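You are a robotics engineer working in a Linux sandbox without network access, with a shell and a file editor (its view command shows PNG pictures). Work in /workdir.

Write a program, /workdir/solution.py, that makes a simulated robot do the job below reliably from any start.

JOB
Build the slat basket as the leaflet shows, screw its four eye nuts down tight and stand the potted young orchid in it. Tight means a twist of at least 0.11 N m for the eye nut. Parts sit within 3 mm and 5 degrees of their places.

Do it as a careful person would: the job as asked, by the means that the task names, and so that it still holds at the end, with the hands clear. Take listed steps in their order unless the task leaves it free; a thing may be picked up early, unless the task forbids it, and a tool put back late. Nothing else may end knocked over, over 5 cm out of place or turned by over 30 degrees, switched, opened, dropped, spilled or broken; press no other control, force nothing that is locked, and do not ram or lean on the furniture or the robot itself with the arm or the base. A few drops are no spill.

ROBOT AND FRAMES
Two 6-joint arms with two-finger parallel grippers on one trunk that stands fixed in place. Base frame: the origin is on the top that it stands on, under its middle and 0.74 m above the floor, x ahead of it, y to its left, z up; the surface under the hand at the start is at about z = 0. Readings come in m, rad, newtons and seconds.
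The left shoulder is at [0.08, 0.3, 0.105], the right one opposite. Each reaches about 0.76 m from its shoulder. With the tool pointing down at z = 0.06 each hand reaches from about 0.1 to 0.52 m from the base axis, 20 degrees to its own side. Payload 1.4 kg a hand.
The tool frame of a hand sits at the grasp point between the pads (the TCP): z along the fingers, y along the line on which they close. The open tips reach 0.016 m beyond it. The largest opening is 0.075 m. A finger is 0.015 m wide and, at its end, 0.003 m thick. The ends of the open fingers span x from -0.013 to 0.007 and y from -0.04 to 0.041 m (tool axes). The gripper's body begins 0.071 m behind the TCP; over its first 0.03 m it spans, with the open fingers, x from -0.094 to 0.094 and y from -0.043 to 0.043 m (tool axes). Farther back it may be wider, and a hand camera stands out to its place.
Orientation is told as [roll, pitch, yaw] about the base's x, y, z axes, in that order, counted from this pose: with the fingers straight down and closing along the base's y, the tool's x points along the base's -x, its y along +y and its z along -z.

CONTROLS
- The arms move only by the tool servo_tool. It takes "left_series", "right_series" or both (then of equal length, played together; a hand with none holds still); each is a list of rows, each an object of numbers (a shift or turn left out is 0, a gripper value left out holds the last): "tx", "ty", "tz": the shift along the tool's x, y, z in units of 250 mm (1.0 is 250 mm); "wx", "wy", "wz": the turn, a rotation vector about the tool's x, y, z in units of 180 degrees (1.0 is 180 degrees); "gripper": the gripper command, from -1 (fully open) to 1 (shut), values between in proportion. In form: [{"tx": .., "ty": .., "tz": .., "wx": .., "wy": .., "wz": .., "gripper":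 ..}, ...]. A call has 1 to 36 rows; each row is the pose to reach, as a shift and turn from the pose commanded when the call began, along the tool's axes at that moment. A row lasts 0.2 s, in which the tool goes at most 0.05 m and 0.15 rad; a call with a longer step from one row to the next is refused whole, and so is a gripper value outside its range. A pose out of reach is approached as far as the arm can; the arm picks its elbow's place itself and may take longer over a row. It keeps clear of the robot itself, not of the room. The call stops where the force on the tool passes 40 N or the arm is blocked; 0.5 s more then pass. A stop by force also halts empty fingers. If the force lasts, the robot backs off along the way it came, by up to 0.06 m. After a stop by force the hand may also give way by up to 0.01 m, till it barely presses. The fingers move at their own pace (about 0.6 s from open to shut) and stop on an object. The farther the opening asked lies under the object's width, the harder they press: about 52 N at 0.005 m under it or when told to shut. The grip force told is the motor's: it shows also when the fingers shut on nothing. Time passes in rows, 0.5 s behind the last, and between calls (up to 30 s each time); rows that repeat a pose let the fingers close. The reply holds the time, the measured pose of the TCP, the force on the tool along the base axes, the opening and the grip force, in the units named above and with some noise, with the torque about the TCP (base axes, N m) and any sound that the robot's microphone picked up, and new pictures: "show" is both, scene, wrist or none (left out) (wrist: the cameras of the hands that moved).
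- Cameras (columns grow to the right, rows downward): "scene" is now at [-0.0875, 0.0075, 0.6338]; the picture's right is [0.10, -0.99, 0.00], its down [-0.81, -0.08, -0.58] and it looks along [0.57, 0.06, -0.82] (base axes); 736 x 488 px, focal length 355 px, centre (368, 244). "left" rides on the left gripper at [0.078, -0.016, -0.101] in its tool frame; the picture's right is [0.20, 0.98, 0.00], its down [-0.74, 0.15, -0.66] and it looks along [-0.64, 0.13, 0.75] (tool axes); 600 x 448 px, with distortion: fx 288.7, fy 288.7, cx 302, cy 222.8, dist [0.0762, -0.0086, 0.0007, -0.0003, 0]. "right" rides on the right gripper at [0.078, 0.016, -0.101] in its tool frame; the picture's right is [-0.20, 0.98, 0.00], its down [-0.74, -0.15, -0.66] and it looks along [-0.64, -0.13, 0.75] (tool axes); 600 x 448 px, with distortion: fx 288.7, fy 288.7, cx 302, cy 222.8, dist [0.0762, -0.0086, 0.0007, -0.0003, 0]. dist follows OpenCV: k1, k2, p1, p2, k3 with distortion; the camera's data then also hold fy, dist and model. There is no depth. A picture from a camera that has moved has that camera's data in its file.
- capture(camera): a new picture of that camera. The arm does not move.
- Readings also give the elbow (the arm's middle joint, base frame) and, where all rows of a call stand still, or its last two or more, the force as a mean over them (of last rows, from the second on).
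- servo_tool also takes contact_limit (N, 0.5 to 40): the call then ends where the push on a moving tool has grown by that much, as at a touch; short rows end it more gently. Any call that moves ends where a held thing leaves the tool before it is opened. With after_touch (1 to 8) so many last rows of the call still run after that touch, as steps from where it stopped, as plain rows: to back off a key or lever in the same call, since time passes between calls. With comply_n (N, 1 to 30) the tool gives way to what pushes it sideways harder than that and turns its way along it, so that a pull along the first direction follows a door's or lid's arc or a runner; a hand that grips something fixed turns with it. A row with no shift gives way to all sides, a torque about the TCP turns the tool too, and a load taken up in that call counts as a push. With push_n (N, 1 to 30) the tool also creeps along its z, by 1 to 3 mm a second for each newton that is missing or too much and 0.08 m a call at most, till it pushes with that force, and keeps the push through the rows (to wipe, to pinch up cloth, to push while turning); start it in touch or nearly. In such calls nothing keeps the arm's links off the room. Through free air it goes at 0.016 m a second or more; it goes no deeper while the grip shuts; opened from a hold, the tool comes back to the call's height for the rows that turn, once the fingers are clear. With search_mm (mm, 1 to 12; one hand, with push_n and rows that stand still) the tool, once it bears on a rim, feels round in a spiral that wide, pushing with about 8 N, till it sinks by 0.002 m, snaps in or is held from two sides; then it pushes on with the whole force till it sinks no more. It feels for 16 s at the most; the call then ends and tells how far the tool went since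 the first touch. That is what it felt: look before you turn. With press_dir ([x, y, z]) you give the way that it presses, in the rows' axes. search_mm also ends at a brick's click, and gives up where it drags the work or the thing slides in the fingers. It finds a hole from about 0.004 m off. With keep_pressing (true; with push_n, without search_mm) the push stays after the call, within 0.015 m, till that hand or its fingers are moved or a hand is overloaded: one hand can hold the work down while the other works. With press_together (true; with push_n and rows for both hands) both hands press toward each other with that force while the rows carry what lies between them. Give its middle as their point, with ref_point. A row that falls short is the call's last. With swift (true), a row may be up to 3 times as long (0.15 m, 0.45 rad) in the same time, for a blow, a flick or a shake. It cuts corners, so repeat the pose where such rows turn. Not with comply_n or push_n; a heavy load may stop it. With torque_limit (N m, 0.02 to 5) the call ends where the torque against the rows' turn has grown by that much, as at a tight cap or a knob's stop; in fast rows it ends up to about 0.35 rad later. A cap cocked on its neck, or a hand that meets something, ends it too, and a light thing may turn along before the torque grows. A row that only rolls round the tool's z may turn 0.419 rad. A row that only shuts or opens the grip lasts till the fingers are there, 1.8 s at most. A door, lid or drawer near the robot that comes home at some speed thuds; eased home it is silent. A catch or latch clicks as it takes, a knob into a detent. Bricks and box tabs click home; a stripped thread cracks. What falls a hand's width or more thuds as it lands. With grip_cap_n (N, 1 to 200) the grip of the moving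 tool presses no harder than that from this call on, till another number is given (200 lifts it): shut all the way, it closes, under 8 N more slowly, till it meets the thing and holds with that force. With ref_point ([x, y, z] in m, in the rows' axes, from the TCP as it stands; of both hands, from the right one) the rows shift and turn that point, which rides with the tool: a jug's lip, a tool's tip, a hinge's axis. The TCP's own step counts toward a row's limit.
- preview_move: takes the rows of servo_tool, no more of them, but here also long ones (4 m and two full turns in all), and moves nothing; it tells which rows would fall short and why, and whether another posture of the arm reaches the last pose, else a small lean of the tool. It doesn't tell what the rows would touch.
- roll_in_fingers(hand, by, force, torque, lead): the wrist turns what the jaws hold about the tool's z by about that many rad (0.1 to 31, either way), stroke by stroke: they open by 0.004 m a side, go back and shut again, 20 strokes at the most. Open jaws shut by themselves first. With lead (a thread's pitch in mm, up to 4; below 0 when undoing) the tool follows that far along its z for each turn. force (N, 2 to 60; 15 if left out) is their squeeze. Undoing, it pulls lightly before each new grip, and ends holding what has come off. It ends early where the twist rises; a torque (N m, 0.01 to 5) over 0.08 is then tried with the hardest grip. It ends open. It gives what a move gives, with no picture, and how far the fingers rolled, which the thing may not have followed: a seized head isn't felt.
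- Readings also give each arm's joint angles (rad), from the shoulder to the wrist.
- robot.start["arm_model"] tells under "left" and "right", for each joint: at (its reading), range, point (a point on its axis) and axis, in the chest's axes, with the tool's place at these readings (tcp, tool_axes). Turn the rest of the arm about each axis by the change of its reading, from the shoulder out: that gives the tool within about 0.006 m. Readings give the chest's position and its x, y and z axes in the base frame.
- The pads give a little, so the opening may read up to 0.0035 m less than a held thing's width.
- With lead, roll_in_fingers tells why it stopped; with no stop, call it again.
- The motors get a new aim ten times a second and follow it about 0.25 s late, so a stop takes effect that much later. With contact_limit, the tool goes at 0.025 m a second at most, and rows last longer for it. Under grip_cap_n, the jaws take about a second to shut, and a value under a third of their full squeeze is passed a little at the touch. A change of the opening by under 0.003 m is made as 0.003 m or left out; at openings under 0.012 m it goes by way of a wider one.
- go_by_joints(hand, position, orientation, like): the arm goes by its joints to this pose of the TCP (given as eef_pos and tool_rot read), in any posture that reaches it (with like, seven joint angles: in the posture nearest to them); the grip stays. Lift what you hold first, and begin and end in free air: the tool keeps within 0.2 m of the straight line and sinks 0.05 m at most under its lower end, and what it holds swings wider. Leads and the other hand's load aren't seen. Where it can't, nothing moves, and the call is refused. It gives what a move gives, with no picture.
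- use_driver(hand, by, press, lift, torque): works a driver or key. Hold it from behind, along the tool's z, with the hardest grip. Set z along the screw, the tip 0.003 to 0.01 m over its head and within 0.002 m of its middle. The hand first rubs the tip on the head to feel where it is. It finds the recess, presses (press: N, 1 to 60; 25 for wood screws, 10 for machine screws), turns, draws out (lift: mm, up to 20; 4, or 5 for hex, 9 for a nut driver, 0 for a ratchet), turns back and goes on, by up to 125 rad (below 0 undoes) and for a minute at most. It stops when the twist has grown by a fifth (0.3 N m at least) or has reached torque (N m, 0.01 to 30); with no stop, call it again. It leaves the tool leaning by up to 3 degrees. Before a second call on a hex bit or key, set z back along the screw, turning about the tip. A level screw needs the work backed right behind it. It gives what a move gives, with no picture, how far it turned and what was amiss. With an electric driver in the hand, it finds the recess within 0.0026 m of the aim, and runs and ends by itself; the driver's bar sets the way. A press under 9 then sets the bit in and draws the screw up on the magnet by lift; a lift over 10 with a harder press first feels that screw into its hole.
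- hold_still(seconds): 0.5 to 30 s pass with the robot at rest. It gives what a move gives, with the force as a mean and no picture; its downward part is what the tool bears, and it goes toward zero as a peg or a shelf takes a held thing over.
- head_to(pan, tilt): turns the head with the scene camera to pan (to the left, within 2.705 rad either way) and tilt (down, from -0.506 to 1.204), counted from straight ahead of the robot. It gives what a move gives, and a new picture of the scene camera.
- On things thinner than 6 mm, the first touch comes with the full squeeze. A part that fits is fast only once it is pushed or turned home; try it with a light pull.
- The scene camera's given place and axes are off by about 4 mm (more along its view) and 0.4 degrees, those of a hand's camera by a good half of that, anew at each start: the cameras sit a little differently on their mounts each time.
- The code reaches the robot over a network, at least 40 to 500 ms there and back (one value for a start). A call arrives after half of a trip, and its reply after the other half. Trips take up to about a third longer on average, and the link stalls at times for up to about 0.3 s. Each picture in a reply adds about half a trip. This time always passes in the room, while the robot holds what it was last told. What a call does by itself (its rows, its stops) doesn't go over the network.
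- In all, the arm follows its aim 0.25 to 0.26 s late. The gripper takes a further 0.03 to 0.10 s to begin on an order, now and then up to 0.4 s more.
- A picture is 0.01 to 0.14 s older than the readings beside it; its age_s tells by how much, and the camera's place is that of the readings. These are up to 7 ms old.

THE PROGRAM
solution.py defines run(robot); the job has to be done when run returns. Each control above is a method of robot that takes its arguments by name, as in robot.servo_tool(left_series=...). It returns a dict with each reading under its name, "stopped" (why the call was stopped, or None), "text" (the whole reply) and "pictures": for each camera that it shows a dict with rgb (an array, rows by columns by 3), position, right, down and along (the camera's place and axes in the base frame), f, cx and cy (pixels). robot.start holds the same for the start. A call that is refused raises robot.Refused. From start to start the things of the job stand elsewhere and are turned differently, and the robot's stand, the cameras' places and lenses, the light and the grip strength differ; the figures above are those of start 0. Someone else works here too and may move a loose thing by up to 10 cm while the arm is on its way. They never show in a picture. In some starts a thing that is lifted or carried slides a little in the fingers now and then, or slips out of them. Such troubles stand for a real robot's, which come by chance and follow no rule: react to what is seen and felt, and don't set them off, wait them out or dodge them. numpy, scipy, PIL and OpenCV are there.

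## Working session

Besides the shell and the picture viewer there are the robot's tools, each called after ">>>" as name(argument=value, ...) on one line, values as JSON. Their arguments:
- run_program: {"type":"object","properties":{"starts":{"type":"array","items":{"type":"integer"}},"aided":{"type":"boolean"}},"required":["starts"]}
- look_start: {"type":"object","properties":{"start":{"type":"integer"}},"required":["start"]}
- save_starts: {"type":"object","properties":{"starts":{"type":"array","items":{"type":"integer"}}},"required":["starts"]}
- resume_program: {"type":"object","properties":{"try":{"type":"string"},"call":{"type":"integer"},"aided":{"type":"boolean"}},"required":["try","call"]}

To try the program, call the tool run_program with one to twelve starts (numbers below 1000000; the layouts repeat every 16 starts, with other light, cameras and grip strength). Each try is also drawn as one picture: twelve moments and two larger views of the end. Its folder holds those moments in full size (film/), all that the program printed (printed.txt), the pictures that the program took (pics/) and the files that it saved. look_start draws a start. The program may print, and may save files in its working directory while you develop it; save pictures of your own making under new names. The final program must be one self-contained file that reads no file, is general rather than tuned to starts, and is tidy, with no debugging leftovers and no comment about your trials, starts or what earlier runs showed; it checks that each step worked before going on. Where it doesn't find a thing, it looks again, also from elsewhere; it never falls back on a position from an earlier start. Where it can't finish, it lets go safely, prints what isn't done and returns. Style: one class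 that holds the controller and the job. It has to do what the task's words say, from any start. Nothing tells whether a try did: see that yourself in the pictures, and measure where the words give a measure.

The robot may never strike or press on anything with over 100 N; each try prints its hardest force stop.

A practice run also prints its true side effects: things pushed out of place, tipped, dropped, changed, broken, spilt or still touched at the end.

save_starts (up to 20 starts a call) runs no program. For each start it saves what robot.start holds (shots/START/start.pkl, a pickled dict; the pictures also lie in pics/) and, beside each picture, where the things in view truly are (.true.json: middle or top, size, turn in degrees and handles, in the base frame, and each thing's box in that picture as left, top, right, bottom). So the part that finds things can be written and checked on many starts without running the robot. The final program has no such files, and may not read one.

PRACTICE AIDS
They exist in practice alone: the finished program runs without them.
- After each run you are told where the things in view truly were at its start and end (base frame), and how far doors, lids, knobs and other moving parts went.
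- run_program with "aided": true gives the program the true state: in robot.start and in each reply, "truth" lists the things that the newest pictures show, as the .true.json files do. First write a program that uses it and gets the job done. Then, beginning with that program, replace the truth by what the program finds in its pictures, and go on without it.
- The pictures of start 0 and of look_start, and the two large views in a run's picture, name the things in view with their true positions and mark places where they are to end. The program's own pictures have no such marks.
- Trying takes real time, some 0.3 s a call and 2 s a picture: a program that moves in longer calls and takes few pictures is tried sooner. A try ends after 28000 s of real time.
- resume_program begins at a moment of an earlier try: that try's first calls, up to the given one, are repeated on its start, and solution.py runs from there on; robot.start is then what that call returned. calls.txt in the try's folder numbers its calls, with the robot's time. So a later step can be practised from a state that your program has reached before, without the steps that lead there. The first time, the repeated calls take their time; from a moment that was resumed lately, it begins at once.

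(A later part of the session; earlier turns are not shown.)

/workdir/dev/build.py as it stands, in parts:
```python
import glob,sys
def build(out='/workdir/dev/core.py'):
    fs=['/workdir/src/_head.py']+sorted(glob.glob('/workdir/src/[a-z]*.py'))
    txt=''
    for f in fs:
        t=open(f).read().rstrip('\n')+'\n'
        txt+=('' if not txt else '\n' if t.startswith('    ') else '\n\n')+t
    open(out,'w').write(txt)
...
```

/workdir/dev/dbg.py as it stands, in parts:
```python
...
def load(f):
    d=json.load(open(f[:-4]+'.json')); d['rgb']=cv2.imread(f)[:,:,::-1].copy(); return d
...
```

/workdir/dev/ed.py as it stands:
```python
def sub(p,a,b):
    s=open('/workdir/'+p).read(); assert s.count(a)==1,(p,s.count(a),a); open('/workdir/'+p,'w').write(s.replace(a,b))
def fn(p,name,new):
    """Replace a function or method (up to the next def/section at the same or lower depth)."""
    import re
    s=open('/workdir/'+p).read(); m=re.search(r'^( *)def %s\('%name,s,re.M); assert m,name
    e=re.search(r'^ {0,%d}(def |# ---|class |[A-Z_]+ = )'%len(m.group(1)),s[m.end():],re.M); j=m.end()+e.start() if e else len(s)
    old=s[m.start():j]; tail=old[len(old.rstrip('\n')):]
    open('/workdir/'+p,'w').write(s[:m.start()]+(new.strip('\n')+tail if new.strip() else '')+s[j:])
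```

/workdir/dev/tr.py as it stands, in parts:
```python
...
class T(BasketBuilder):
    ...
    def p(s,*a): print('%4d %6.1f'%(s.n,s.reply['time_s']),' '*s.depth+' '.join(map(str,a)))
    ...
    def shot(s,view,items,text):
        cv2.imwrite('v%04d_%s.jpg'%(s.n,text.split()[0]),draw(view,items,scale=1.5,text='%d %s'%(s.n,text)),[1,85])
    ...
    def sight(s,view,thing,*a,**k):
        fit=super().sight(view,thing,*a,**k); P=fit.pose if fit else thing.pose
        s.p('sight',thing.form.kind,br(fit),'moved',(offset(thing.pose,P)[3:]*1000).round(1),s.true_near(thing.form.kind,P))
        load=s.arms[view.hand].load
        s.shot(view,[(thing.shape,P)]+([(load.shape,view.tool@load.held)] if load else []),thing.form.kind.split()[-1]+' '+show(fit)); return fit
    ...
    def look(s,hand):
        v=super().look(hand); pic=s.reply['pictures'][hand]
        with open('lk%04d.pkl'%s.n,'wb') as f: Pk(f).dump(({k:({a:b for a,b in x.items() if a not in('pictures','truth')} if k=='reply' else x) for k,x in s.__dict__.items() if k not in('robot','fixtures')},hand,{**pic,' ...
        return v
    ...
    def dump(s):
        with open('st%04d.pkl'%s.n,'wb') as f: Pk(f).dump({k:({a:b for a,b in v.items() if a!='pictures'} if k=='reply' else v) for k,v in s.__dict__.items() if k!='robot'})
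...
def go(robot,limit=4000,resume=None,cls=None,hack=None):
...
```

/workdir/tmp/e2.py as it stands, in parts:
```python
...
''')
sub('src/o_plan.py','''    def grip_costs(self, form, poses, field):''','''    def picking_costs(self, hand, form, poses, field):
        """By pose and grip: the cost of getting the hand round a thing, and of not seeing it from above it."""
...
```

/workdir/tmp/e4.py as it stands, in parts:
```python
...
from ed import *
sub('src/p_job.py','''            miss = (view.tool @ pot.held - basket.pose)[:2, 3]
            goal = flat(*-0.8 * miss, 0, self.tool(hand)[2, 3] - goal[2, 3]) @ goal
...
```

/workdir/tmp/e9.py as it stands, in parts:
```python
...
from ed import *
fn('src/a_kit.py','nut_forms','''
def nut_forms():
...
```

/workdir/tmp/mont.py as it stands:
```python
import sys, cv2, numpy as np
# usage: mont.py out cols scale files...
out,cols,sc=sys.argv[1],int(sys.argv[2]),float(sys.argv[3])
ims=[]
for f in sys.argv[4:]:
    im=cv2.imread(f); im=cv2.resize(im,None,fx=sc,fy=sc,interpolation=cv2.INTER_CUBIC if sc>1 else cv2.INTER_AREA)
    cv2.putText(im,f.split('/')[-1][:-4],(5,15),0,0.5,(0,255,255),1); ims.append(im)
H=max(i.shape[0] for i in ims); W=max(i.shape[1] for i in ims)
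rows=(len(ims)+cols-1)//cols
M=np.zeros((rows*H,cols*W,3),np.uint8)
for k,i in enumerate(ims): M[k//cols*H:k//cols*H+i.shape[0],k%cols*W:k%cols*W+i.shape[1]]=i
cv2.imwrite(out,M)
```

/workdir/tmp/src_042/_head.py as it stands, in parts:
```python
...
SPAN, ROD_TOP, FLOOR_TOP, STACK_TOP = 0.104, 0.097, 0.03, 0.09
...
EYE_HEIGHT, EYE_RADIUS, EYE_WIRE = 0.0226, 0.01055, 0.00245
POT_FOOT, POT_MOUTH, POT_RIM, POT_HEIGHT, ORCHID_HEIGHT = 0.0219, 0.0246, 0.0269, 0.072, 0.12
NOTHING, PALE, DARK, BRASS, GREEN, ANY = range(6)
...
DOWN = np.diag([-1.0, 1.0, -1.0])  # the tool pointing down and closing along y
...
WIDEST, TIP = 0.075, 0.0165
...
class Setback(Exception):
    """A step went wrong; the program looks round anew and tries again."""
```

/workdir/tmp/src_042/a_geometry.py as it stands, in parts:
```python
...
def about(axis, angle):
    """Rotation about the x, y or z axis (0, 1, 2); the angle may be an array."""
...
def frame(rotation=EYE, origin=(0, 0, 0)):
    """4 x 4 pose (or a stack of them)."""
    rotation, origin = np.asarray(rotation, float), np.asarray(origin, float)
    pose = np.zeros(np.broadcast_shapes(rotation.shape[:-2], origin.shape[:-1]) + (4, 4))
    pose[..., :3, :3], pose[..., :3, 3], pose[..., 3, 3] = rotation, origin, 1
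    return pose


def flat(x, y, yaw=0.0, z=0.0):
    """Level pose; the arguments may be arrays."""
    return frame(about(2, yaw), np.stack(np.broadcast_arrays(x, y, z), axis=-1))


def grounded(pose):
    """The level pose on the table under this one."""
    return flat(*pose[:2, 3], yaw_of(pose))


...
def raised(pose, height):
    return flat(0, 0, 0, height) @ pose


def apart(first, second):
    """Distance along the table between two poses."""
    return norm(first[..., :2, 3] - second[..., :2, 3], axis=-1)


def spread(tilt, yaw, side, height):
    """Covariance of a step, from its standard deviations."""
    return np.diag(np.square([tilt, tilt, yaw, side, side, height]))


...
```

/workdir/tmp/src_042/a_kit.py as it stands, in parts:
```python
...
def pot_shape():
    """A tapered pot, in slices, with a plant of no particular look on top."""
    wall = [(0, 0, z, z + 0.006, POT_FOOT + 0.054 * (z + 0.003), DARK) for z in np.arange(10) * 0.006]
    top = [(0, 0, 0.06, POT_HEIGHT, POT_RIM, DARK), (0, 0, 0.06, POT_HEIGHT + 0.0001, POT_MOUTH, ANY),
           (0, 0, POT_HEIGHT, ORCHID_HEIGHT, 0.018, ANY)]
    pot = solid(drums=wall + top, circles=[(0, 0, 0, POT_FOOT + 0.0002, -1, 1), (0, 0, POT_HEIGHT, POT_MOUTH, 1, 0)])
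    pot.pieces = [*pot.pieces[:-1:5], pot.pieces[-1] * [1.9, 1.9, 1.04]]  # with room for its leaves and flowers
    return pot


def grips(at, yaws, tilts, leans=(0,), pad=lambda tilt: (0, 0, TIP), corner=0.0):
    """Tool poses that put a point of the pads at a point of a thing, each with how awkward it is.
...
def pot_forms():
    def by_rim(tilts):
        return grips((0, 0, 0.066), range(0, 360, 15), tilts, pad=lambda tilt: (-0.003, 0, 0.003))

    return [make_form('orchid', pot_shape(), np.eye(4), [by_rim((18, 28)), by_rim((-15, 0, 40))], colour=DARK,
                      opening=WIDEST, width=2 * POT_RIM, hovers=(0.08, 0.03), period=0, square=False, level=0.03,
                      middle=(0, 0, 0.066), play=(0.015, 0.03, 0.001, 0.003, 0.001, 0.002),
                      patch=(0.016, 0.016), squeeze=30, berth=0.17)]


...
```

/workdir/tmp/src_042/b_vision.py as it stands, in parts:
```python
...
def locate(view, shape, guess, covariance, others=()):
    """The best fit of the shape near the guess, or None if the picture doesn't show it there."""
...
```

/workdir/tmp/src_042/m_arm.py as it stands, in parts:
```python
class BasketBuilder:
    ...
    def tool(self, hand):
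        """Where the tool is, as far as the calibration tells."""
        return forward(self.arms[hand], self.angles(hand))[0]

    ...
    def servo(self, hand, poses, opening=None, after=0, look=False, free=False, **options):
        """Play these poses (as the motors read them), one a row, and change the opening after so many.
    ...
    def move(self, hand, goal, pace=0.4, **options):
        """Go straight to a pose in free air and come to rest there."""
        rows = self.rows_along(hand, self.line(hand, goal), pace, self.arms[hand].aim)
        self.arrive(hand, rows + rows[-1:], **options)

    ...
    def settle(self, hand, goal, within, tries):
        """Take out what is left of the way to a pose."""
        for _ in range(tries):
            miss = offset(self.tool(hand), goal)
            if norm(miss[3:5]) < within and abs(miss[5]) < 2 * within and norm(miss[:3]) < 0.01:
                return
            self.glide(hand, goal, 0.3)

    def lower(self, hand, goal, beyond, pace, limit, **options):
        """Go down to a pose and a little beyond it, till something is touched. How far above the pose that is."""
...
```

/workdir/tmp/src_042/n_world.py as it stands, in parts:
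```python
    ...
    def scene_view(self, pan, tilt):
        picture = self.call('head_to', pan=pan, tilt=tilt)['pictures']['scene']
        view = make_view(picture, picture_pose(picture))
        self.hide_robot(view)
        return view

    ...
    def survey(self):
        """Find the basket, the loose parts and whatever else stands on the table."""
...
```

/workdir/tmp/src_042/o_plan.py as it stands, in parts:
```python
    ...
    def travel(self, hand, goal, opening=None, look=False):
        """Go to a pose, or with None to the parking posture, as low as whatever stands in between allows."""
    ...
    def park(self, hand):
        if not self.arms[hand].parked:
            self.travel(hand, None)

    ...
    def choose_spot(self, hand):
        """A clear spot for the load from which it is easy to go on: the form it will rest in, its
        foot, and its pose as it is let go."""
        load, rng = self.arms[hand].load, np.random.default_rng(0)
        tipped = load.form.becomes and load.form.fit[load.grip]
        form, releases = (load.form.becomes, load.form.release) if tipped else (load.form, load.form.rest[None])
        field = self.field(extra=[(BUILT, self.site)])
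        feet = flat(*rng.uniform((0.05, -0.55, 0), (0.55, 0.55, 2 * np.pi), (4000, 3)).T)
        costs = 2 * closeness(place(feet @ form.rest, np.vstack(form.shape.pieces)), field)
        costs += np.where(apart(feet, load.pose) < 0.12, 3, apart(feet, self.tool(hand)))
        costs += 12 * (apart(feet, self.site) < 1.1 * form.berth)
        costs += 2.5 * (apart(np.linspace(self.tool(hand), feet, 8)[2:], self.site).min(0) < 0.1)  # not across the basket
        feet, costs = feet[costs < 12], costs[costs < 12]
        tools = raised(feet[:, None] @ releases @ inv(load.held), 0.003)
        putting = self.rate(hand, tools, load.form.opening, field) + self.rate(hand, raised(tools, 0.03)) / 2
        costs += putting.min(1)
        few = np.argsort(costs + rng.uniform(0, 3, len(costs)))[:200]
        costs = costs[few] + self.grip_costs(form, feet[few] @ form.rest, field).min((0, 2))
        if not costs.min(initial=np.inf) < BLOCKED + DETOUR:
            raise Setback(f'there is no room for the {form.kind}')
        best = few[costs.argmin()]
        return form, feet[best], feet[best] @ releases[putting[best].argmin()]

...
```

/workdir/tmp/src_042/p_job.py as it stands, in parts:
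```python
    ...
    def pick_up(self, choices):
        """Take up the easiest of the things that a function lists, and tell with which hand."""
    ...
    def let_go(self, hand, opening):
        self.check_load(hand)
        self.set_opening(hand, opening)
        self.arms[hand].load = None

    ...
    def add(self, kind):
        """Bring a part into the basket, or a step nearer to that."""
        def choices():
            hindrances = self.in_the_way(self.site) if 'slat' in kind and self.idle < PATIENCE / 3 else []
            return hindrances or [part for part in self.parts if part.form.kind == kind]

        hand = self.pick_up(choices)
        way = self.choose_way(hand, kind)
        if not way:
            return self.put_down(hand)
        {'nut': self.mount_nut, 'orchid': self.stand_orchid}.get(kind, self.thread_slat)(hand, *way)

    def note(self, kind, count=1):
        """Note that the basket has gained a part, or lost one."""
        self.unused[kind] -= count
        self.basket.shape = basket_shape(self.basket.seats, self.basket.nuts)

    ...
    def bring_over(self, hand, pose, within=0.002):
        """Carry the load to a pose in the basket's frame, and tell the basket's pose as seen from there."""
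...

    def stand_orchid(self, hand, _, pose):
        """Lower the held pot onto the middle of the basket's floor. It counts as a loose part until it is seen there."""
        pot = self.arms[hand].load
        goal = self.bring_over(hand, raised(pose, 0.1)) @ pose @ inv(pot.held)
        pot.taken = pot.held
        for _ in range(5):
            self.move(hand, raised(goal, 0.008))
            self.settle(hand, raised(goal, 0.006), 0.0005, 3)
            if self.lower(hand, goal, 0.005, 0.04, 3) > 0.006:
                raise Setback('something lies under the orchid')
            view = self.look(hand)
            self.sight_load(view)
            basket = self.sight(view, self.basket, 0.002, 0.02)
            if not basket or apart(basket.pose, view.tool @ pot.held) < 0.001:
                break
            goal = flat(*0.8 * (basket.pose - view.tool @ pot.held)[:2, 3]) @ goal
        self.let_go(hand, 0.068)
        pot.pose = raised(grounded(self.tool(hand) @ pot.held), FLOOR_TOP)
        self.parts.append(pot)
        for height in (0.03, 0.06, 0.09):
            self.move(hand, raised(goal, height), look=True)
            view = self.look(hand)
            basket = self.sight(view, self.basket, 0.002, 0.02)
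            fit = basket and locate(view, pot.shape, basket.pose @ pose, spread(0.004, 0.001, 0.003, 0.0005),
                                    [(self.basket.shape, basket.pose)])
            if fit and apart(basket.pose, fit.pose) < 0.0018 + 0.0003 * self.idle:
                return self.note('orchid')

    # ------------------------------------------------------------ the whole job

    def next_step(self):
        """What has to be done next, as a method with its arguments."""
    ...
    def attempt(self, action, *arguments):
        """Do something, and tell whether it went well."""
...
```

```bash
cd /workdir; cat > tmp/e.py <<'E'
import sys; sys.path.insert(0,'/workdir/dev')
from ed import *
sub('src/_head.py','POT_FOOT, POT_MOUTH, POT_RIM, POT_HEIGHT, ORCHID_HEIGHT = 0.0219, 0.0246, 0.0269, 0.072, 0.12',
 'POT_FOOT, POT_MOUTH, POT_RIM = 0.022, 0.025, 0.027\nPOT_WALL, POT_HEIGHT, ORCHID_HEIGHT = 0.062, 0.074, 0.12')
sub('src/a_kit.py','''    wall = [(0, 0, z, z + 0.006, POT_FOOT + 0.054 * (z + 0.003), DARK) for z in np.arange(10) * 0.006]
    top = [(0, 0, 0.06, POT_HEIGHT, POT_RIM, DARK), (0, 0, 0.06, POT_HEIGHT + 0.0001, POT_MOUTH, ANY),
''','''    cuts = np.linspace(0, POT_WALL, 11)
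    wall = [(0, 0, low, high, POT_FOOT + 0.053 * (low + high) / 2, DARK) for low, high in zip(cuts, cuts[1:])]
    top = [(0, 0, POT_WALL, POT_HEIGHT, POT_RIM, DARK), (0, 0, POT_WALL, POT_HEIGHT + 0.0001, POT_MOUTH, ANY),
''')
sub('src/a_kit.py','return grips((0, 0, 0.066), range','return grips((0, 0, 0.068), range')
sub('src/a_kit.py','middle=(0, 0, 0.066)','middle=(0, 0, 0.068)')
fn('src/p_job.py','stand_orchid','''
    def stand_orchid(self, hand, _, pose):
        """Lower the held pot onto the middle of the basket's floor. It counts as a loose part until it is seen there."""
        pot = self.arms[hand].load
        goal = self.bring_over(hand, raised(pose, 0.1)) @ pose @ inv(pot.held)
        for _ in range(5):
            self.move(hand, raised(goal, 0.008))
            self.settle(hand, raised(goal, 0.006), 0.0005, 3)
            if self.lower(hand, goal, 0.005, 0.04, 3) > 0.006:
                raise Setback('something lies under the orchid')
            misses = self.off_middle(self.look(hand), pot)
            if not misses or norm(misses[0]) < 0.0011:
                break
            goal = flat(*-0.7 * misses[0]) @ goal
        self.let_go(hand, 0.068)
        pot.pose = raised(grounded(self.tool(hand) @ pot.held), FLOOR_TOP)
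        self.parts.append(pot)
        misses = []
        for height in (0.03, 0.045, 0.06):
            self.move(hand, raised(goal, height), look=True)
            misses += self.off_middle(self.look(hand), pot)
        if misses and norm(np.median(misses, axis=0)) < 0.0018 + 0.0003 * self.idle:
            self.note('orchid')

    def off_middle(self, view, pot):
        """How far from the middle of the basket's floor the pot stands, in a list that is empty if the view doesn't tell."""
        basket = self.sight(view, self.basket, 0.002, 0.02)
        fit = basket and locate(view, pot.shape, basket.pose @ flat(0, 0, 0, FLOOR_TOP), spread(0.004, 0.001, 0.003, 0.0005),
                                [(self.basket.shape, basket.pose)])
        return [(fit.pose - basket.pose @ flat(0, 0, 0, FLOOR_TOP))[:2, 3]] if fit else []
''')
sub('src/o_plan.py','''        costs += 12 * (apart(feet, self.site) < 1.1 * form.berth)
''','''        costs += 12 * (apart(feet, self.site) < 1.1 * form.berth) + 2 * (apart(feet, flat(0, 0)) < 0.22)
''')
E
python3 tmp/e.py; python3 dev/build.py
cat > dev/x2.py <<'E'
from tr import *
def drop(s,hand,goal,frac):
    """travel with the fingers opening on the way"""
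    arm=s.arms[hand]
    def arrive(h,rows,**o):
        k=int(frac*len(rows)); s.servo(h,rows[:k+3],arm.load.form.width+0.015,after=k,free=True); arm.load=None
    s.arrive=arrive
    try: s.travel(hand,goal)
    finally: del s.arrive
def tru(s,key): return [(np.round(np.array(t['centre'])*1000),t['yaw'],t['tilt'],t['size']) for t in s.truth if key in t['name']]
class D(T):
    def build(s):
        rng=np.random.default_rng(int(1e4*abs(s.robot.start['left_force'][0])+1e4*abs(s.robot.start['left_eef_pos'][1])))
        s.survey(); s.chosen_site=s.basket.pose
        for k in range(4):
            hand=s.pick_up(lambda:[p for p in s.parts if p.form.kind=='orchid']); pot=s.arms[hand].load
            form,foot,rel=s.choose_spot(hand); h=rng.uniform(0.05,0.135)
            drop(s,hand,raised(rel@inv(pot.held),h),rng.uniform(0.7,0.9))
            s.park(hand); v=s.scene_view(0.0,1.0); t=tru(s,'orchid'); s.notes+=('%d drop %.2f %s'%(s.n,h,t),)
            if t and t[0][2]>20: break
            s.survey()
        c=t[0][0]/1000; s.dump()
        for yaw in (0,1.5,-1.5):
            b=np.arctan2(*(c[:2]-s.arms[hand].base[:2])[::-1]); P=flat(*c[:2],b+yaw,0.12)@frame(about(1,-0.3)@DOWN)
            if s.attempt(s.travel,hand,P,WIDEST,True): s.shot(s.look(hand),[],'pot')
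E
cat > solution.py <<'E'
import sys; sys.path.insert(0,'/workdir/dev')
def run(robot):
    from x2 import go, D
    go(robot,500,cls=D)
E
```

```text
(no output)
```

>>> run_program(starts=[1,2,3,4,5,6], aided=true)

```text
start 1: the program ran to its end; ended at 71 s after 21 calls; force stops 0; side effects: none; picture: runs/043_start1/film.png
truly, at the start (base frame, m): slat basket floor middle [0.189, -0.007, 0.049], turned 163.0 degrees; dark slat middle [0.235, 0.338, 0.008], turned 172.0 degrees; dark slat middle [0.368, 0.209, 0.008], turned -86.0 degrees; pale slat middle [0.565, -0.272, 0.008], turned -47.0 degrees; pale slat middle [0.382, -0.149, 0.008], turned -91.0 degrees; dark slat middle [0.449, 0.225, 0.008], turned -86.0 degrees; dark slat middle [0.575, 0.324, 0.008], turned 17.0 degrees; pale slat middle [0.255, -0.198, 0.008], turned -112.0 degrees; pale slat middle [0.464, -0.088, 0.008], turned -39.0 degrees; potted young orchid middle [0.331, -0.034, 0.06], turned -89.0 degrees; eye nut middle [0.361, 0.355, 0.006], turned -105.0 degrees; eye nut middle [0.498, 0.015, 0.006], turned 96.0 degrees; eye nut middle [0.383, 0.046, 0.006], turned -148.0 degrees; eye nut middle [0.329, -0.149, 0.006], turned 66.0 degrees; blue mister middle [0.401, 0.462, 0.042], turned -90.0 degrees; blue mister middle [0.453, 0.462, 0.042], turned -90.0 degrees
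truly, at the end (base frame, m): slat basket floor middle [0.189, -0.007, 0.049], turned 163.0 degrees; dark slat middle [0.235, 0.338, 0.008], turned 172.0 degrees; dark slat middle [0.368, 0.209, 0.008], turned -86.0 degrees; pale slat middle [0.565, -0.272, 0.008], turned -47.0 degrees; pale slat middle [0.35, -0.139, 0.008], turned -69.0 degrees; dark slat middle [0.449, 0.225, 0.008], turned -86.0 degrees; dark slat middle [0.575, 0.324, 0.008], turned 17.0 degrees; pale slat middle [0.255, -0.198, 0.008], turned -112.0 degrees; pale slat middle [0.491, -0.07, 0.008], turned -73.0 degrees; potted young orchid middle [0.429, -0.025, 0.027], turned 47.0 degrees; eye nut middle [0.361, 0.355, 0.006], turned -105.0 degrees; eye nut middle [0.498, 0.015, 0.006], turned 96.0 degrees; eye nut middle [0.383, 0.046, 0.006], turned -148.0 degrees; eye nut middle [0.328, -0.149, 0.006], turned 65.0 degrees; slat basket leaflet middle [0.641, 0.036, 0.133], turned -91.0 degrees
calls 21 sim 71 real 110 left {'orchid': 1, 'dark slat': 4, 'pale slat': 4, 'nut': 4}
18 drop 0.09 [(array([429., -25.,  27.]), 47.0, 85, [0.054, 0.054, 0.12])]

start 2: the program ran to its end; ended at 70 s after 21 calls; force stops 0; side effects: none; picture: runs/043_start2/film.png
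truly, at the start (base frame, m): slat basket floor middle [0.374, -0.171, 0.049], turned 87.0 degrees; dark slat middle [0.17, 0.088, 0.008], turned 175.0 degrees; dark slat middle [0.239, -0.022, 0.008], turned -139.0 degrees; pale slat middle [0.521, -0.565, 0.008], turned 150.0 degrees; pale slat middle [0.172, -0.21, 0.008], turned 94.0 degrees; dark slat middle [0.365, 0.136, 0.008], turned 148.0 degrees; dark slat middle [0.505, 0.045, 0.008], turned 81.0 degrees; pale slat middle [0.473, -0.46, 0.008], turned -178.0 degrees; pale slat middle [0.385, -0.38, 0.008], turned -11.0 degrees; potted young orchid middle [0.33, -0.56, 0.06], turned -160.0 degrees; eye nut middle [0.423, -0.009, 0.006], turned 55.0 degrees; eye nut middle [0.327, 0.041, 0.006], turned 9.0 degrees; eye nut middle [0.343, -0.305, 0.006], turned -101.0 degrees; eye nut middle [0.547, -0.405, 0.006], turned -115.0 degrees; blue mister middle [0.401, 0.262, 0.042], turned -90.0 degrees; blue mister middle [0.453, 0.318, 0.042], turned -90.0 degrees
truly, at the end (base frame, m): slat basket floor middle [0.374, -0.171, 0.049], turned 87.0 degrees; dark slat middle [0.17, 0.088, 0.008], turned 175.0 degrees; dark slat middle [0.239, -0.022, 0.008], turned -139.0 degrees; pale slat middle [0.521, -0.565, 0.008], turned 150.0 degrees; pale slat middle [0.172, -0.21, 0.008], turned 94.0 degrees; dark slat middle [0.365, 0.136, 0.008], turned 148.0 degrees; dark slat middle [0.505, 0.045, 0.008], turned 81.0 degrees; pale slat middle [0.473, -0.46, 0.008], turned -178.0 degrees; pale slat middle [0.385, -0.38, 0.008], turned -11.0 degrees; potted young orchid middle [0.273, -0.424, 0.027], turned -112.0 degrees; eye nut middle [0.423, -0.009, 0.006], turned 55.0 degrees; eye nut middle [0.327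, 0.041, 0.006], turned 9.0 degrees; eye nut middle [0.343, -0.305, 0.006], turned -101.0 degrees; eye nut middle [0.547, -0.405, 0.006], turned -115.0 degrees
calls 21 sim 69 real 97 left {'orchid': 1, 'dark slat': 4, 'pale slat': 4, 'nut': 4}
18 drop 0.08 [(array([ 273., -424.,   27.]), -112.0, 85, [0.054, 0.054, 0.12])]

start 3: the program ran to its end; ended at 111 s after 35 calls; force stops 0; side effects: none; picture: runs/043_start3/film.png
truly, at the start (base frame, m): slat basket floor middle [0.431, 0.081, 0.049], turned -138.0 degrees; dark slat middle [0.334, 0.272, 0.008], turned 38.0 degrees; dark slat middle [0.465, 0.303, 0.008], turned 81.0 degrees; pale slat middle [0.365, -0.315, 0.008], turned -73.0 degrees; pale slat middle [0.38, -0.14, 0.008], turned -88.0 degrees; dark slat middle [0.215, 0.034, 0.008], turned -27.0 degrees; dark slat middle [0.192, 0.228, 0.008], turned -68.0 degrees; pale slat middle [0.443, -0.178, 0.008], turned -90.0 degrees; pale slat middle [0.493, -0.147, 0.008], turned -103.0 degrees; potted young orchid middle [0.222, -0.324, 0.06], turned -70.0 degrees; eye nut middle [0.185, 0.12, 0.006], turned -133.0 degrees; eye nut middle [0.314, -0.065, 0.006], turned -114.0 degrees; eye nut middle [0.264, -0.156, 0.006], turned -93.0 degrees; eye nut middle [0.151, -0.195, 0.006], turned 165.0 degrees; blue mister middle [0.401, 0.462, 0.042], turned -90.0 degrees; blue mister middle [0.453, 0.462, 0.042], turned -90.0 degrees
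truly, at the end (base frame, m): slat basket floor middle [0.431, 0.081, 0.049], turned -138.0 degrees; dark slat middle [0.334, 0.272, 0.008], turned 38.0 degrees; pale slat middle [0.365, -0.315, 0.008], turned -73.0 degrees; pale slat middle [0.38, -0.14, 0.008], turned -88.0 degrees; dark slat middle [0.215, 0.034, 0.008], turned -27.0 degrees; dark slat middle [0.192, 0.228, 0.008], turned -68.0 degrees; pale slat middle [0.443, -0.178, 0.008], turned -90.0 degrees; pale slat middle [0.493, -0.147, 0.008], turned -103.0 degrees; potted young orchid middle [0.224, -0.044, 0.027], turned 4.0 degrees; eye nut middle [0.185, 0.12, 0.006], turned -133.0 degrees; eye nut middle [0.265, -0.155, 0.006], turned -96.0 degrees; eye nut middle [0.151, -0.195, 0.006], turned 165.0 degrees; slat basket leaflet middle [0.646, 0.04, 0.133], turned -91.0 degrees
calls 35 sim 110 real 158 left {'orchid': 1, 'dark slat': 4, 'pale slat': 4, 'nut': 4}
17 drop 0.05 [(array([ 234., -180.,   60.]), -8.0, 0, [0.054, 0.054, 0.12])]
32 drop 0.11 [(array([224., -44.,  27.]), 4.0, 85, [0.054, 0.054, 0.12])]

start 4: the program ran to its end; ended at 103 s after 36 calls; force stops 0; side effects: none; picture: runs/043_start4/film.png
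truly, at the start (base frame, m): slat basket floor middle [0.385, 0.14, 0.049], turned -80.0 degrees; dark slat middle [0.334, 0.369, 0.008], turned -86.0 degrees; dark slat middle [0.375, 0.247, 0.008], turned 175.0 degrees; pale slat middle [0.209, 0.03, 0.008], turned 128.0 degrees; pale slat middle [0.111, -0.115, 0.008], turned 139.0 degrees; dark slat middle [0.456, 0.383, 0.008], turned -86.0 degrees; dark slat middle [0.503, 0.334, 0.008], turned 100.0 degrees; pale slat middle [0.443, -0.227, 0.008], turned 113.0 degrees; pale slat middle [0.449, 0.006, 0.008], turned -24.0 degrees; potted young orchid middle [0.328, -0.227, 0.06], turned -163.0 degrees; eye nut middle [0.225, 0.135, 0.006], turned -138.0 degrees; eye nut middle [0.147, 0.135, 0.006], turned -66.0 degrees; eye nut middle [0.192, 0.217, 0.006], turned -152.0 degrees; blue mister middle [0.401, 0.562, 0.042], turned -90.0 degrees; slat basket leaflet middle [0.644, 0.15, 0.133], turned -90.0 degrees; blue mister middle [0.453, 0.562, 0.042], turned -90.0 degrees
truly, at the end (base frame, m): slat basket floor middle [0.385, 0.14, 0.049], turned -80.0 degrees; dark slat middle [0.334, 0.369, 0.008], turned -86.0 degrees; dark slat middle [0.376, 0.246, 0.008], turned 176.0 degrees; pale slat middle [0.209, 0.03, 0.008], turned 128.0 degrees; pale slat middle [0.111, -0.115, 0.008], turned 139.0 degrees; dark slat middle [0.503, 0.334, 0.008], turned 100.0 degrees; pale slat middle [0.443, -0.227, 0.008], turned 113.0 degrees; pale slat middle [0.449, 0.006, 0.008], turned -24.0 degrees; potted young orchid middle [0.253, 0.281, 0.027], turned 85.0 degrees; eye nut middle [0.225, 0.135, 0.006], turned -138.0 degrees; eye nut middle [0.244, 0.463, 0.006], turned -159.0 degrees; eye nut middle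 [0.147, 0.135, 0.006], turned -66.0 degrees; eye nut middle [0.192, 0.217, 0.006], turned -152.0 degrees; white blanking plug middle [0.297, 0.562, 0.021], turned -90.0 degrees; red dripper middle [0.349, 0.562, 0.027], turned -90.0 degrees; blue mister middle [0.401, 0.562, 0.042], turned -90.0 degrees
calls 36 sim 103 real 148 left {'orchid': 1, 'dark slat': 4, 'pale slat': 4, 'nut': 4}
18 drop 0.10 [(array([ 283., -117.,   60.]), -139.0, 0, [0.054, 0.054, 0.12])]
33 drop 0.10 [(array([253., 281.,  27.]), 85.0, 85, [0.054, 0.054, 0.12])]

start 5: the program ran to its end; ended at 64 s after 20 calls; force stops 0; side effects: none; picture: runs/043_start5/film.png
truly, at the start (base frame, m): slat basket floor middle [0.166, 0.022, 0.049], turned -6.0 degrees; dark slat middle [0.197, 0.422, 0.008], turned 140.0 degrees; dark slat middle [0.424, 0.38, 0.008], turned -104.0 degrees; pale slat middle [0.188, -0.112, 0.008], turned -176.0 degrees; pale slat middle [0.492, 0.106, 0.008], turned 102.0 degrees; dark slat middle [0.341, 0.084, 0.008], turned 94.0 degrees; dark slat middle [0.481, 0.282, 0.008], turned -85.0 degrees; pale slat middle [0.258, 0.208, 0.008], turned 157.0 degrees; pale slat middle [0.595, -0.044, 0.008], turned -180.0 degrees; potted young orchid middle [0.551, -0.201, 0.06], turned 7.0 degrees; eye nut middle [0.283, 0.106, 0.006], turned 163.0 degrees; eye nut middle [0.318, 0.332, 0.006], turned 142.0 degrees; eye nut middle [0.267, -0.203, 0.006], turned -75.0 degrees; eye nut middle [0.43, -0.176, 0.006], turned 76.0 degrees; slat basket leaflet middle [0.641, 0.218, 0.133], turned -91.0 degrees; blue mister middle [0.401, 0.562, 0.042], turned -90.0 degrees
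truly, at the end (base frame, m): slat basket floor middle [0.166, 0.022, 0.049], turned -6.0 degrees; dark slat middle [0.197, 0.422, 0.008], turned 140.0 degrees; dark slat middle [0.424, 0.38, 0.008], turned -104.0 degrees; pale slat middle [0.188, -0.112, 0.008], turned -176.0 degrees; pale slat middle [0.492, 0.106, 0.008], turned 102.0 degrees; dark slat middle [0.341, 0.084, 0.008], turned 94.0 degrees; dark slat middle [0.481, 0.282, 0.008], turned -85.0 degrees; pale slat middle [0.258, 0.208, 0.008], turned 157.0 degrees; pale slat middle [0.595, -0.044, 0.008], turned -180.0 degrees; potted young orchid middle [0.374, -0.213, 0.027], turned 47.0 degrees; eye nut middle [0.283, 0.106, 0.006], turned 163.0 degrees; eye nut middle [0.318, 0.332, 0.006], turned 142.0 degrees; eye nut middle [0.267, -0.203, 0.006], turned -75.0 degrees; eye nut middle [0.43, -0.176, 0.006], turned 76.0 degrees
calls 20 sim 64 real 87 left {'orchid': 1, 'dark slat': 4, 'pale slat': 4, 'nut': 4}
17 drop 0.10 [(array([ 374., -213.,   27.]), 47.0, 85, [0.054, 0.054, 0.12])]

start 6: the program ran to its end; ended at 97 s after 28 calls; force stops 0; side effects: none; picture: runs/043_start6/film.png
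truly, at the start (base frame, m): slat basket floor middle [0.365, -0.15, 0.049], turned -90.0 degrees; dark slat middle [0.253, -0.192, 0.008], turned -101.0 degrees; dark slat middle [0.193, -0.086, 0.008], turned 81.0 degrees; pale slat middle [0.365, -0.338, 0.008], turned -98.0 degrees; pale slat middle [0.469, -0.237, 0.008], turned -85.0 degrees; dark slat middle [0.458, 0.069, 0.008], turned -70.0 degrees; dark slat middle [0.248, 0.106, 0.008], turned -105.0 degrees; pale slat middle [0.365, -0.494, 0.008], turned -13.0 degrees; pale slat middle [0.144, -0.358, 0.008], turned -94.0 degrees; potted young orchid middle [0.288, -0.358, 0.06], turned -7.0 degrees; eye nut middle [0.367, 0.034, 0.006], turned -87.0 degrees; eye nut middle [0.125, 0.046, 0.006], turned 19.0 degrees; eye nut middle [0.214, -0.305, 0.006], turned -88.0 degrees; eye nut middle [0.291, -0.045, 0.006], turned 145.0 degrees; blue mister middle [0.401, 0.262, 0.042], turned -90.0 degrees; blue mister middle [0.453, 0.318, 0.042], turned -90.0 degrees
truly, at the end (base frame, m): slat basket floor middle [0.365, -0.15, 0.049], turned -90.0 degrees; dark slat middle [0.253, -0.192, 0.008], turned -101.0 degrees; dark slat middle [0.193, -0.086, 0.008], turned 81.0 degrees; pale slat middle [0.365, -0.338, 0.008], turned -98.0 degrees; pale slat middle [0.469, -0.237, 0.008], turned -85.0 degrees; dark slat middle [0.458, 0.069, 0.008], turned -70.0 degrees; dark slat middle [0.248, 0.106, 0.008], turned -105.0 degrees; pale slat middle [0.365, -0.494, 0.008], turned -13.0 degrees; pale slat middle [0.144, -0.358, 0.008], turned -94.0 degrees; potted young orchid middle [0.471, -0.375, 0.027], turned 42.0 degrees; eye nut middle [0.367, 0.034, 0.006], turned -87.0 degrees; eye nut middle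 [0.125, 0.046, 0.006], turned 19.0 degrees; eye nut middle [0.214, -0.305, 0.006], turned -88.0 degrees; eye nut middle [0.291, -0.045, 0.006], turned 145.0 degrees; slat basket leaflet middle [0.638, -0.161, 0.133], turned -93.0 degrees
calls 28 sim 97 real 141 left {'orchid': 1, 'dark slat': 4, 'pale slat': 4, 'nut': 4}
25 drop 0.11 [(array([ 471., -375.,   27.]), 42.0, 85, [0.054, 0.054, 0.12])]
```

```bash
cd /workdir; ls runs/043_start1/pics | tail -8; python3 tmp/mont.py tmp/a.png 3 0.7 $(ls runs/043_start1/v*_pot.jpg) $(ls runs/043_start5/v*_pot.jpg | head -2) $(ls runs/043_start1/pics/*scene.png | tail -1) $(ls runs/043_start[23]/v*_pot.jpg | head -4)
```

```text
025_scene.json
025_scene.png
026_right.json
026_right.png
027_right.json
027_right.png
029_right.json
029_right.png
```

View /workdir/tmp/a.png

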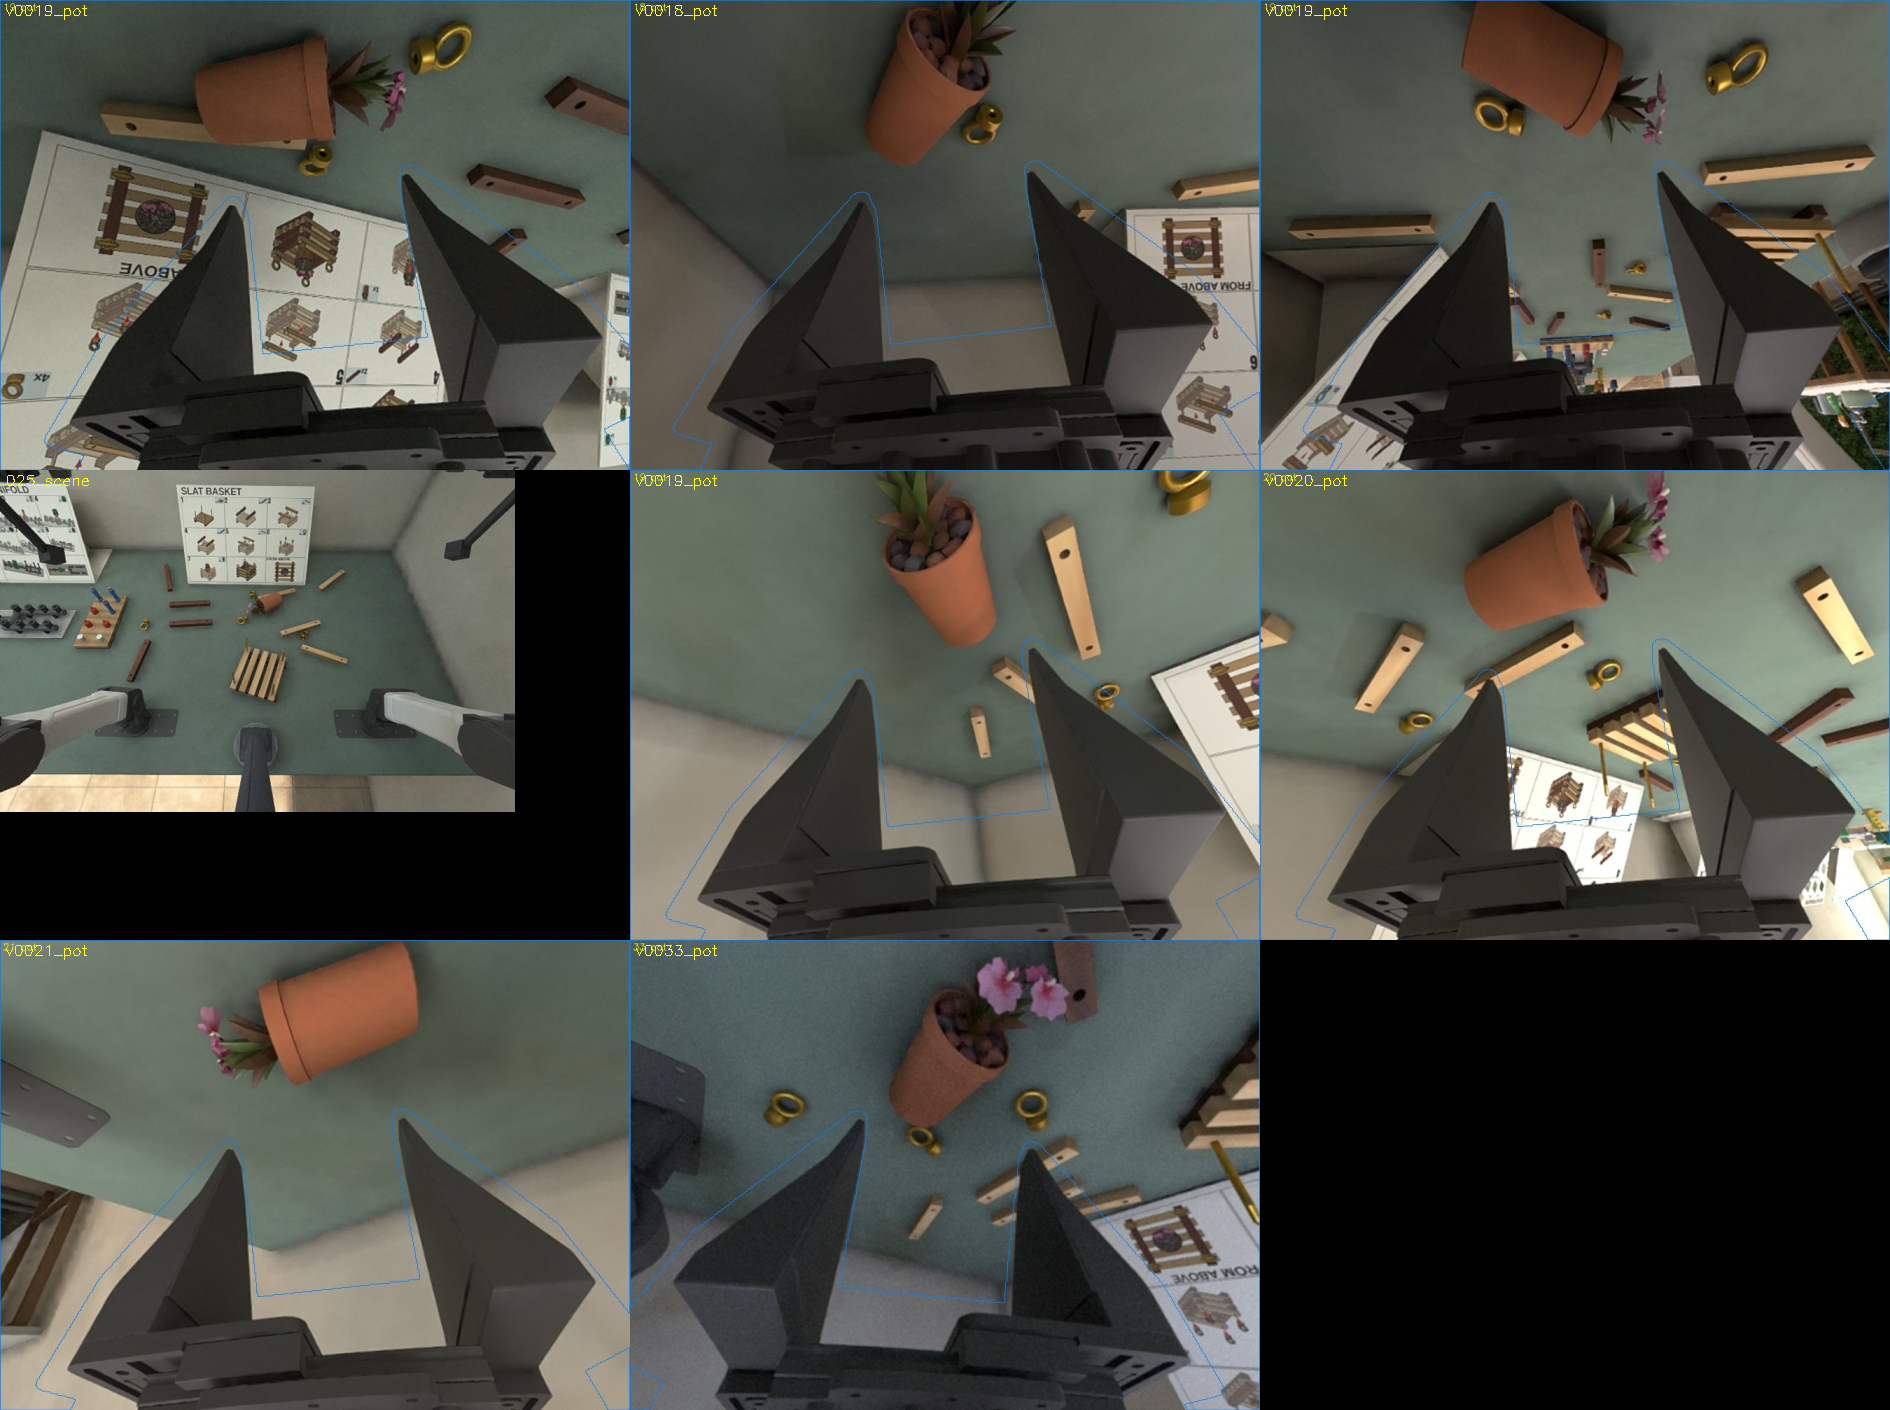

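```bash
cd /workdir; grep -n "period\|favour\|identify" src/*.py | cut -c1-200; cat tmp/mock.py | head -70
```

```text
src/a_geometry.py:46:def wrap(angle, period=2 * np.pi):
src/a_geometry.py:47:    return (angle + period / 2) % period - period / 2
src/a_kit.py:98:              'favour': 0, **traits}
src/a_kit.py:110:    traits = dict(colour=colour, opening=0.036, width=WIDTH, hovers=(0.035,), period=np.pi,
src/a_kit.py:137:                         period=np.pi, play=(0.003, 0.005, 0.006, 0.0015, 0.0012, 0.0015), **faces)
src/a_kit.py:142:                      opening=0.045, width=2 * (EYE_RADIUS + EYE_WIRE), hovers=(0.03,), period=2 * np.pi, level=0.007,
src/a_kit.py:143:                      play=(0.02, 0.02, 0.02, 0.0015, 0.001, 0.0015), square=False, touch=True, favour=0.03,
src/a_kit.py:150:                        period=2 * np.pi, play=(0.003, 0.02, 0.006, 0.0015, 0.0012, 0.0015), becomes=standing,
src/a_kit.py:160:                      opening=WIDEST, width=2 * POT_RIM, hovers=(0.08, 0.03), period=0, square=False, level=0.03,
src/a_kit.py:170:                  colour=PALE, opening=0.022, width=WIDTH, hovers=(0.09, 0.022), period=np.pi, level=FLOOR_TOP,
src/b_vision.py:300:def identify(view, forms, foot):
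src/b_vision.py:304:                 for form in forms for yaw in np.arange(0, form.period, np.pi / 18)]
src/b_vision.py:305:        match, pose, form = max(found, key=lambda entry: entry[0] + entry[2].favour)
src/n_world.py:72:                for part in sorted(filter(None, (identify(view, forms, foot) for foot in feet)), key=worth, reverse=True):
src/n_world.py:94:        found = identify(view, [part.form], grounded(part.pose @ inv(part.form.rest)))
src/p_job.py:58:            found = identify(view, FORMS[kind], foot)
import sys; sys.path.insert(0,'/workdir/tmp')
from det import *
from dbg import load
import core
class R:
    class Refused(Exception): pass
class M(BasketBuilder):
    t=0; calls=0; pics=0; verbose=False
    def __init__(s,n):
        d=sorted(glob.glob('/workdir/runs/0[23]?_start%d'%(n+16)))[0]; r=Fake(d,n+16); r.Refused=R.Refused
        s.cmd={}; s.w={h:0.075 for h in HANDS}; s.pic=load([f for f in sorted(glob.glob(d+'/pics/*_scene.png')) if '/000' not in f][0]); s.logs=[]; s.worst=0
        super().__init__(r); s.cmd={h:s.arms[h].aim for h in HANDS}; s.n=n
    def read_pose(s,h): return s.cmd[h] if h in s.cmd else super().read_pose(h)
    def opening(s,h): return s.arms[h].load.form.width if s.arms[h].load else s.w[h]
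    def call(s,control,**kw):
        s.calls+=1; s.pics+=kw.get('show')=='wrist'
        if control=='head_to': return {'pictures':{'scene':s.pic}}
        for h in HANDS:
            if h+'_series' in kw:
                last=np.eye(4); rows=kw[h+'_series']; assert len(rows)<=36
                for r in rows:
                    T=frame(turn(np.pi*np.array([r['wx'],r['wy'],r['wz']])),0.25*np.array([r['tx'],r['ty'],r['tz']])); e=offset(last,T); last=T
                    k=3 if kw.get('swift') else 1
                    assert norm(e[3:])<=0.05*k and norm(e[:3])<=(0.419 if 'push_n' in kw else 0.15*k),(e,kw.keys())
                    m=inverse(s.arms[h],s.cmd[h]@T)[1]
                    if m<0.0: s.logs.append('LIMIT%.2f'%m)
                    if 'gripper' in r: s.w[h]=(1-r['gripper'])*0.0375
                s.cmd[h]=s.cmd[h]@T; s.t+=0.2*len(rows)+0.8
        tight='push_n' in kw and 'torque_limit' not in kw
        s.strokes=getattr(s,'strokes',0)+('torque_limit' in kw)
        s.reply={'stopped':'x' if 'torque_limit' in kw and s.strokes%13==0 else None,'text':'','left_wrist_torque':[0,0,0.3*tight],'right_wrist_torque':[0,0,0.3*tight]}; return s.reply
    def look(s,h): return SimpleNamespace(hand=h,tool=s.tool(h))
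    def sight(s,v,thing,*a): return SimpleNamespace(pose=thing.pose,edges=1,colour=1)
    def sight_load(s,v): return True
    def learn_errors(s,v,f): s.arms[v.hand].sightings.append(0)
    def search(s,view):
        for t in truth(s.n):
            k=next((k for k in COUNTS if k in t["name"]),None)
            if k and s.missing(k) and all(norm(p.pose[:2,3]-t["centre"][:2])>0.035 for p in s.parts): f=FORMS[k][int(k=='nut')]; s.parts.append(SimpleNamespace(form=f,shape=f.shape,pose=flat(*t["centre"][:2],np.radians(t["yaw"]))@f.rest)); s.logs.append("found "+k)
    def survey(s):
        f='/workdir/tmp/surv%d.pkl'%s.n
        if s.basket.pose is not None: raise RuntimeError('second survey '+' '.join(s.logs))
        if os.path.exists(f):
            for h in HANDS: s.park(h)
            s.basket.pose,P,s.fixtures=pickle.load(open(f,'rb')); s.parts=[SimpleNamespace(form=FORMS[k][i],shape=FORMS[k][i].shape,pose=p) for k,i,p in P]
        else:
            super().survey(); pickle.dump((s.basket.pose,[(p.form.kind,[f is p.form for f in FORMS[p.form.kind]].index(True),p.pose) for p in s.parts],s.fixtures),open(f,'wb'))
        for k in COUNTS:
            if s.missing(k): s.logs.append('missing '+k)
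    def arrive(s,h,rows,**kw):
        if 'after' in kw and s.basket.pose is not None:
            a=inverse(s.arms[h],np.array(rows))[0]; c=s.crowding(h,a,s.opening(h),s.field(),s.arms[h].load)
            if c[2:].max(initial=0)>6: s.logs.append('CROWD%.0f@%d/%d'%(c[2:].max(),c[2:].argmax()+2,len(c))); s.verbose and print(h,[(tuple((r[:3,3]*1000).round().astype(int).tolist()),int(k)) for r,k in zip(rows,c)],[(p.form.kind,(p.pose[:2,3]*1000).round()) for p in s.things()])
        super().arrive(h,rows,**kw)
    def choose_grip(s,things):
        h,t,g=super().choose_grip(things); c=s.grip_costs(t.form,t.pose[None],s.field(s.things(but=t)))[HANDS.index(h),0,g]
        if s.arms[h].calibrated: s.logs.append('%s:%s%s%.1f'%(h[0].upper(),t.form.kind[0],'~' if t.form.becomes else '',c)+('' if t.form.fit[g] else '*'))
        return h,t,g
    def put_down(s,h):
        p=s.arms[h].load; super().put_down(h); s.logs.append('v(%.2f,%.2f)'%tuple(p.pose[:2,3]))
    def choose_site(s):
        t0=time.time(); S=super().choose_site(); s.logs.append('site(%.2f,%.2f,%.0f;%.1fs)'%(*S[:2,3],np.degrees(yaw_of(S)),time.time()-t0)); return S
    def onto_rods(s,h,pose,holes,entered,tries): return super().onto_rods(h,pose,holes,0.09,tries)
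    def turned_over(s,v,t): return False
    def screw(s,h,a): s.arms[h].load=None; s.w[h]=0.038
    def stand_orchid(s,*a):
        old=core.locate; core.locate=lambda v,sh,g,*a:SimpleNamespace(pose=g)
        try: super().stand_orchid(*a)
        finally: core.locate=old
if __name__=='__main__':
```

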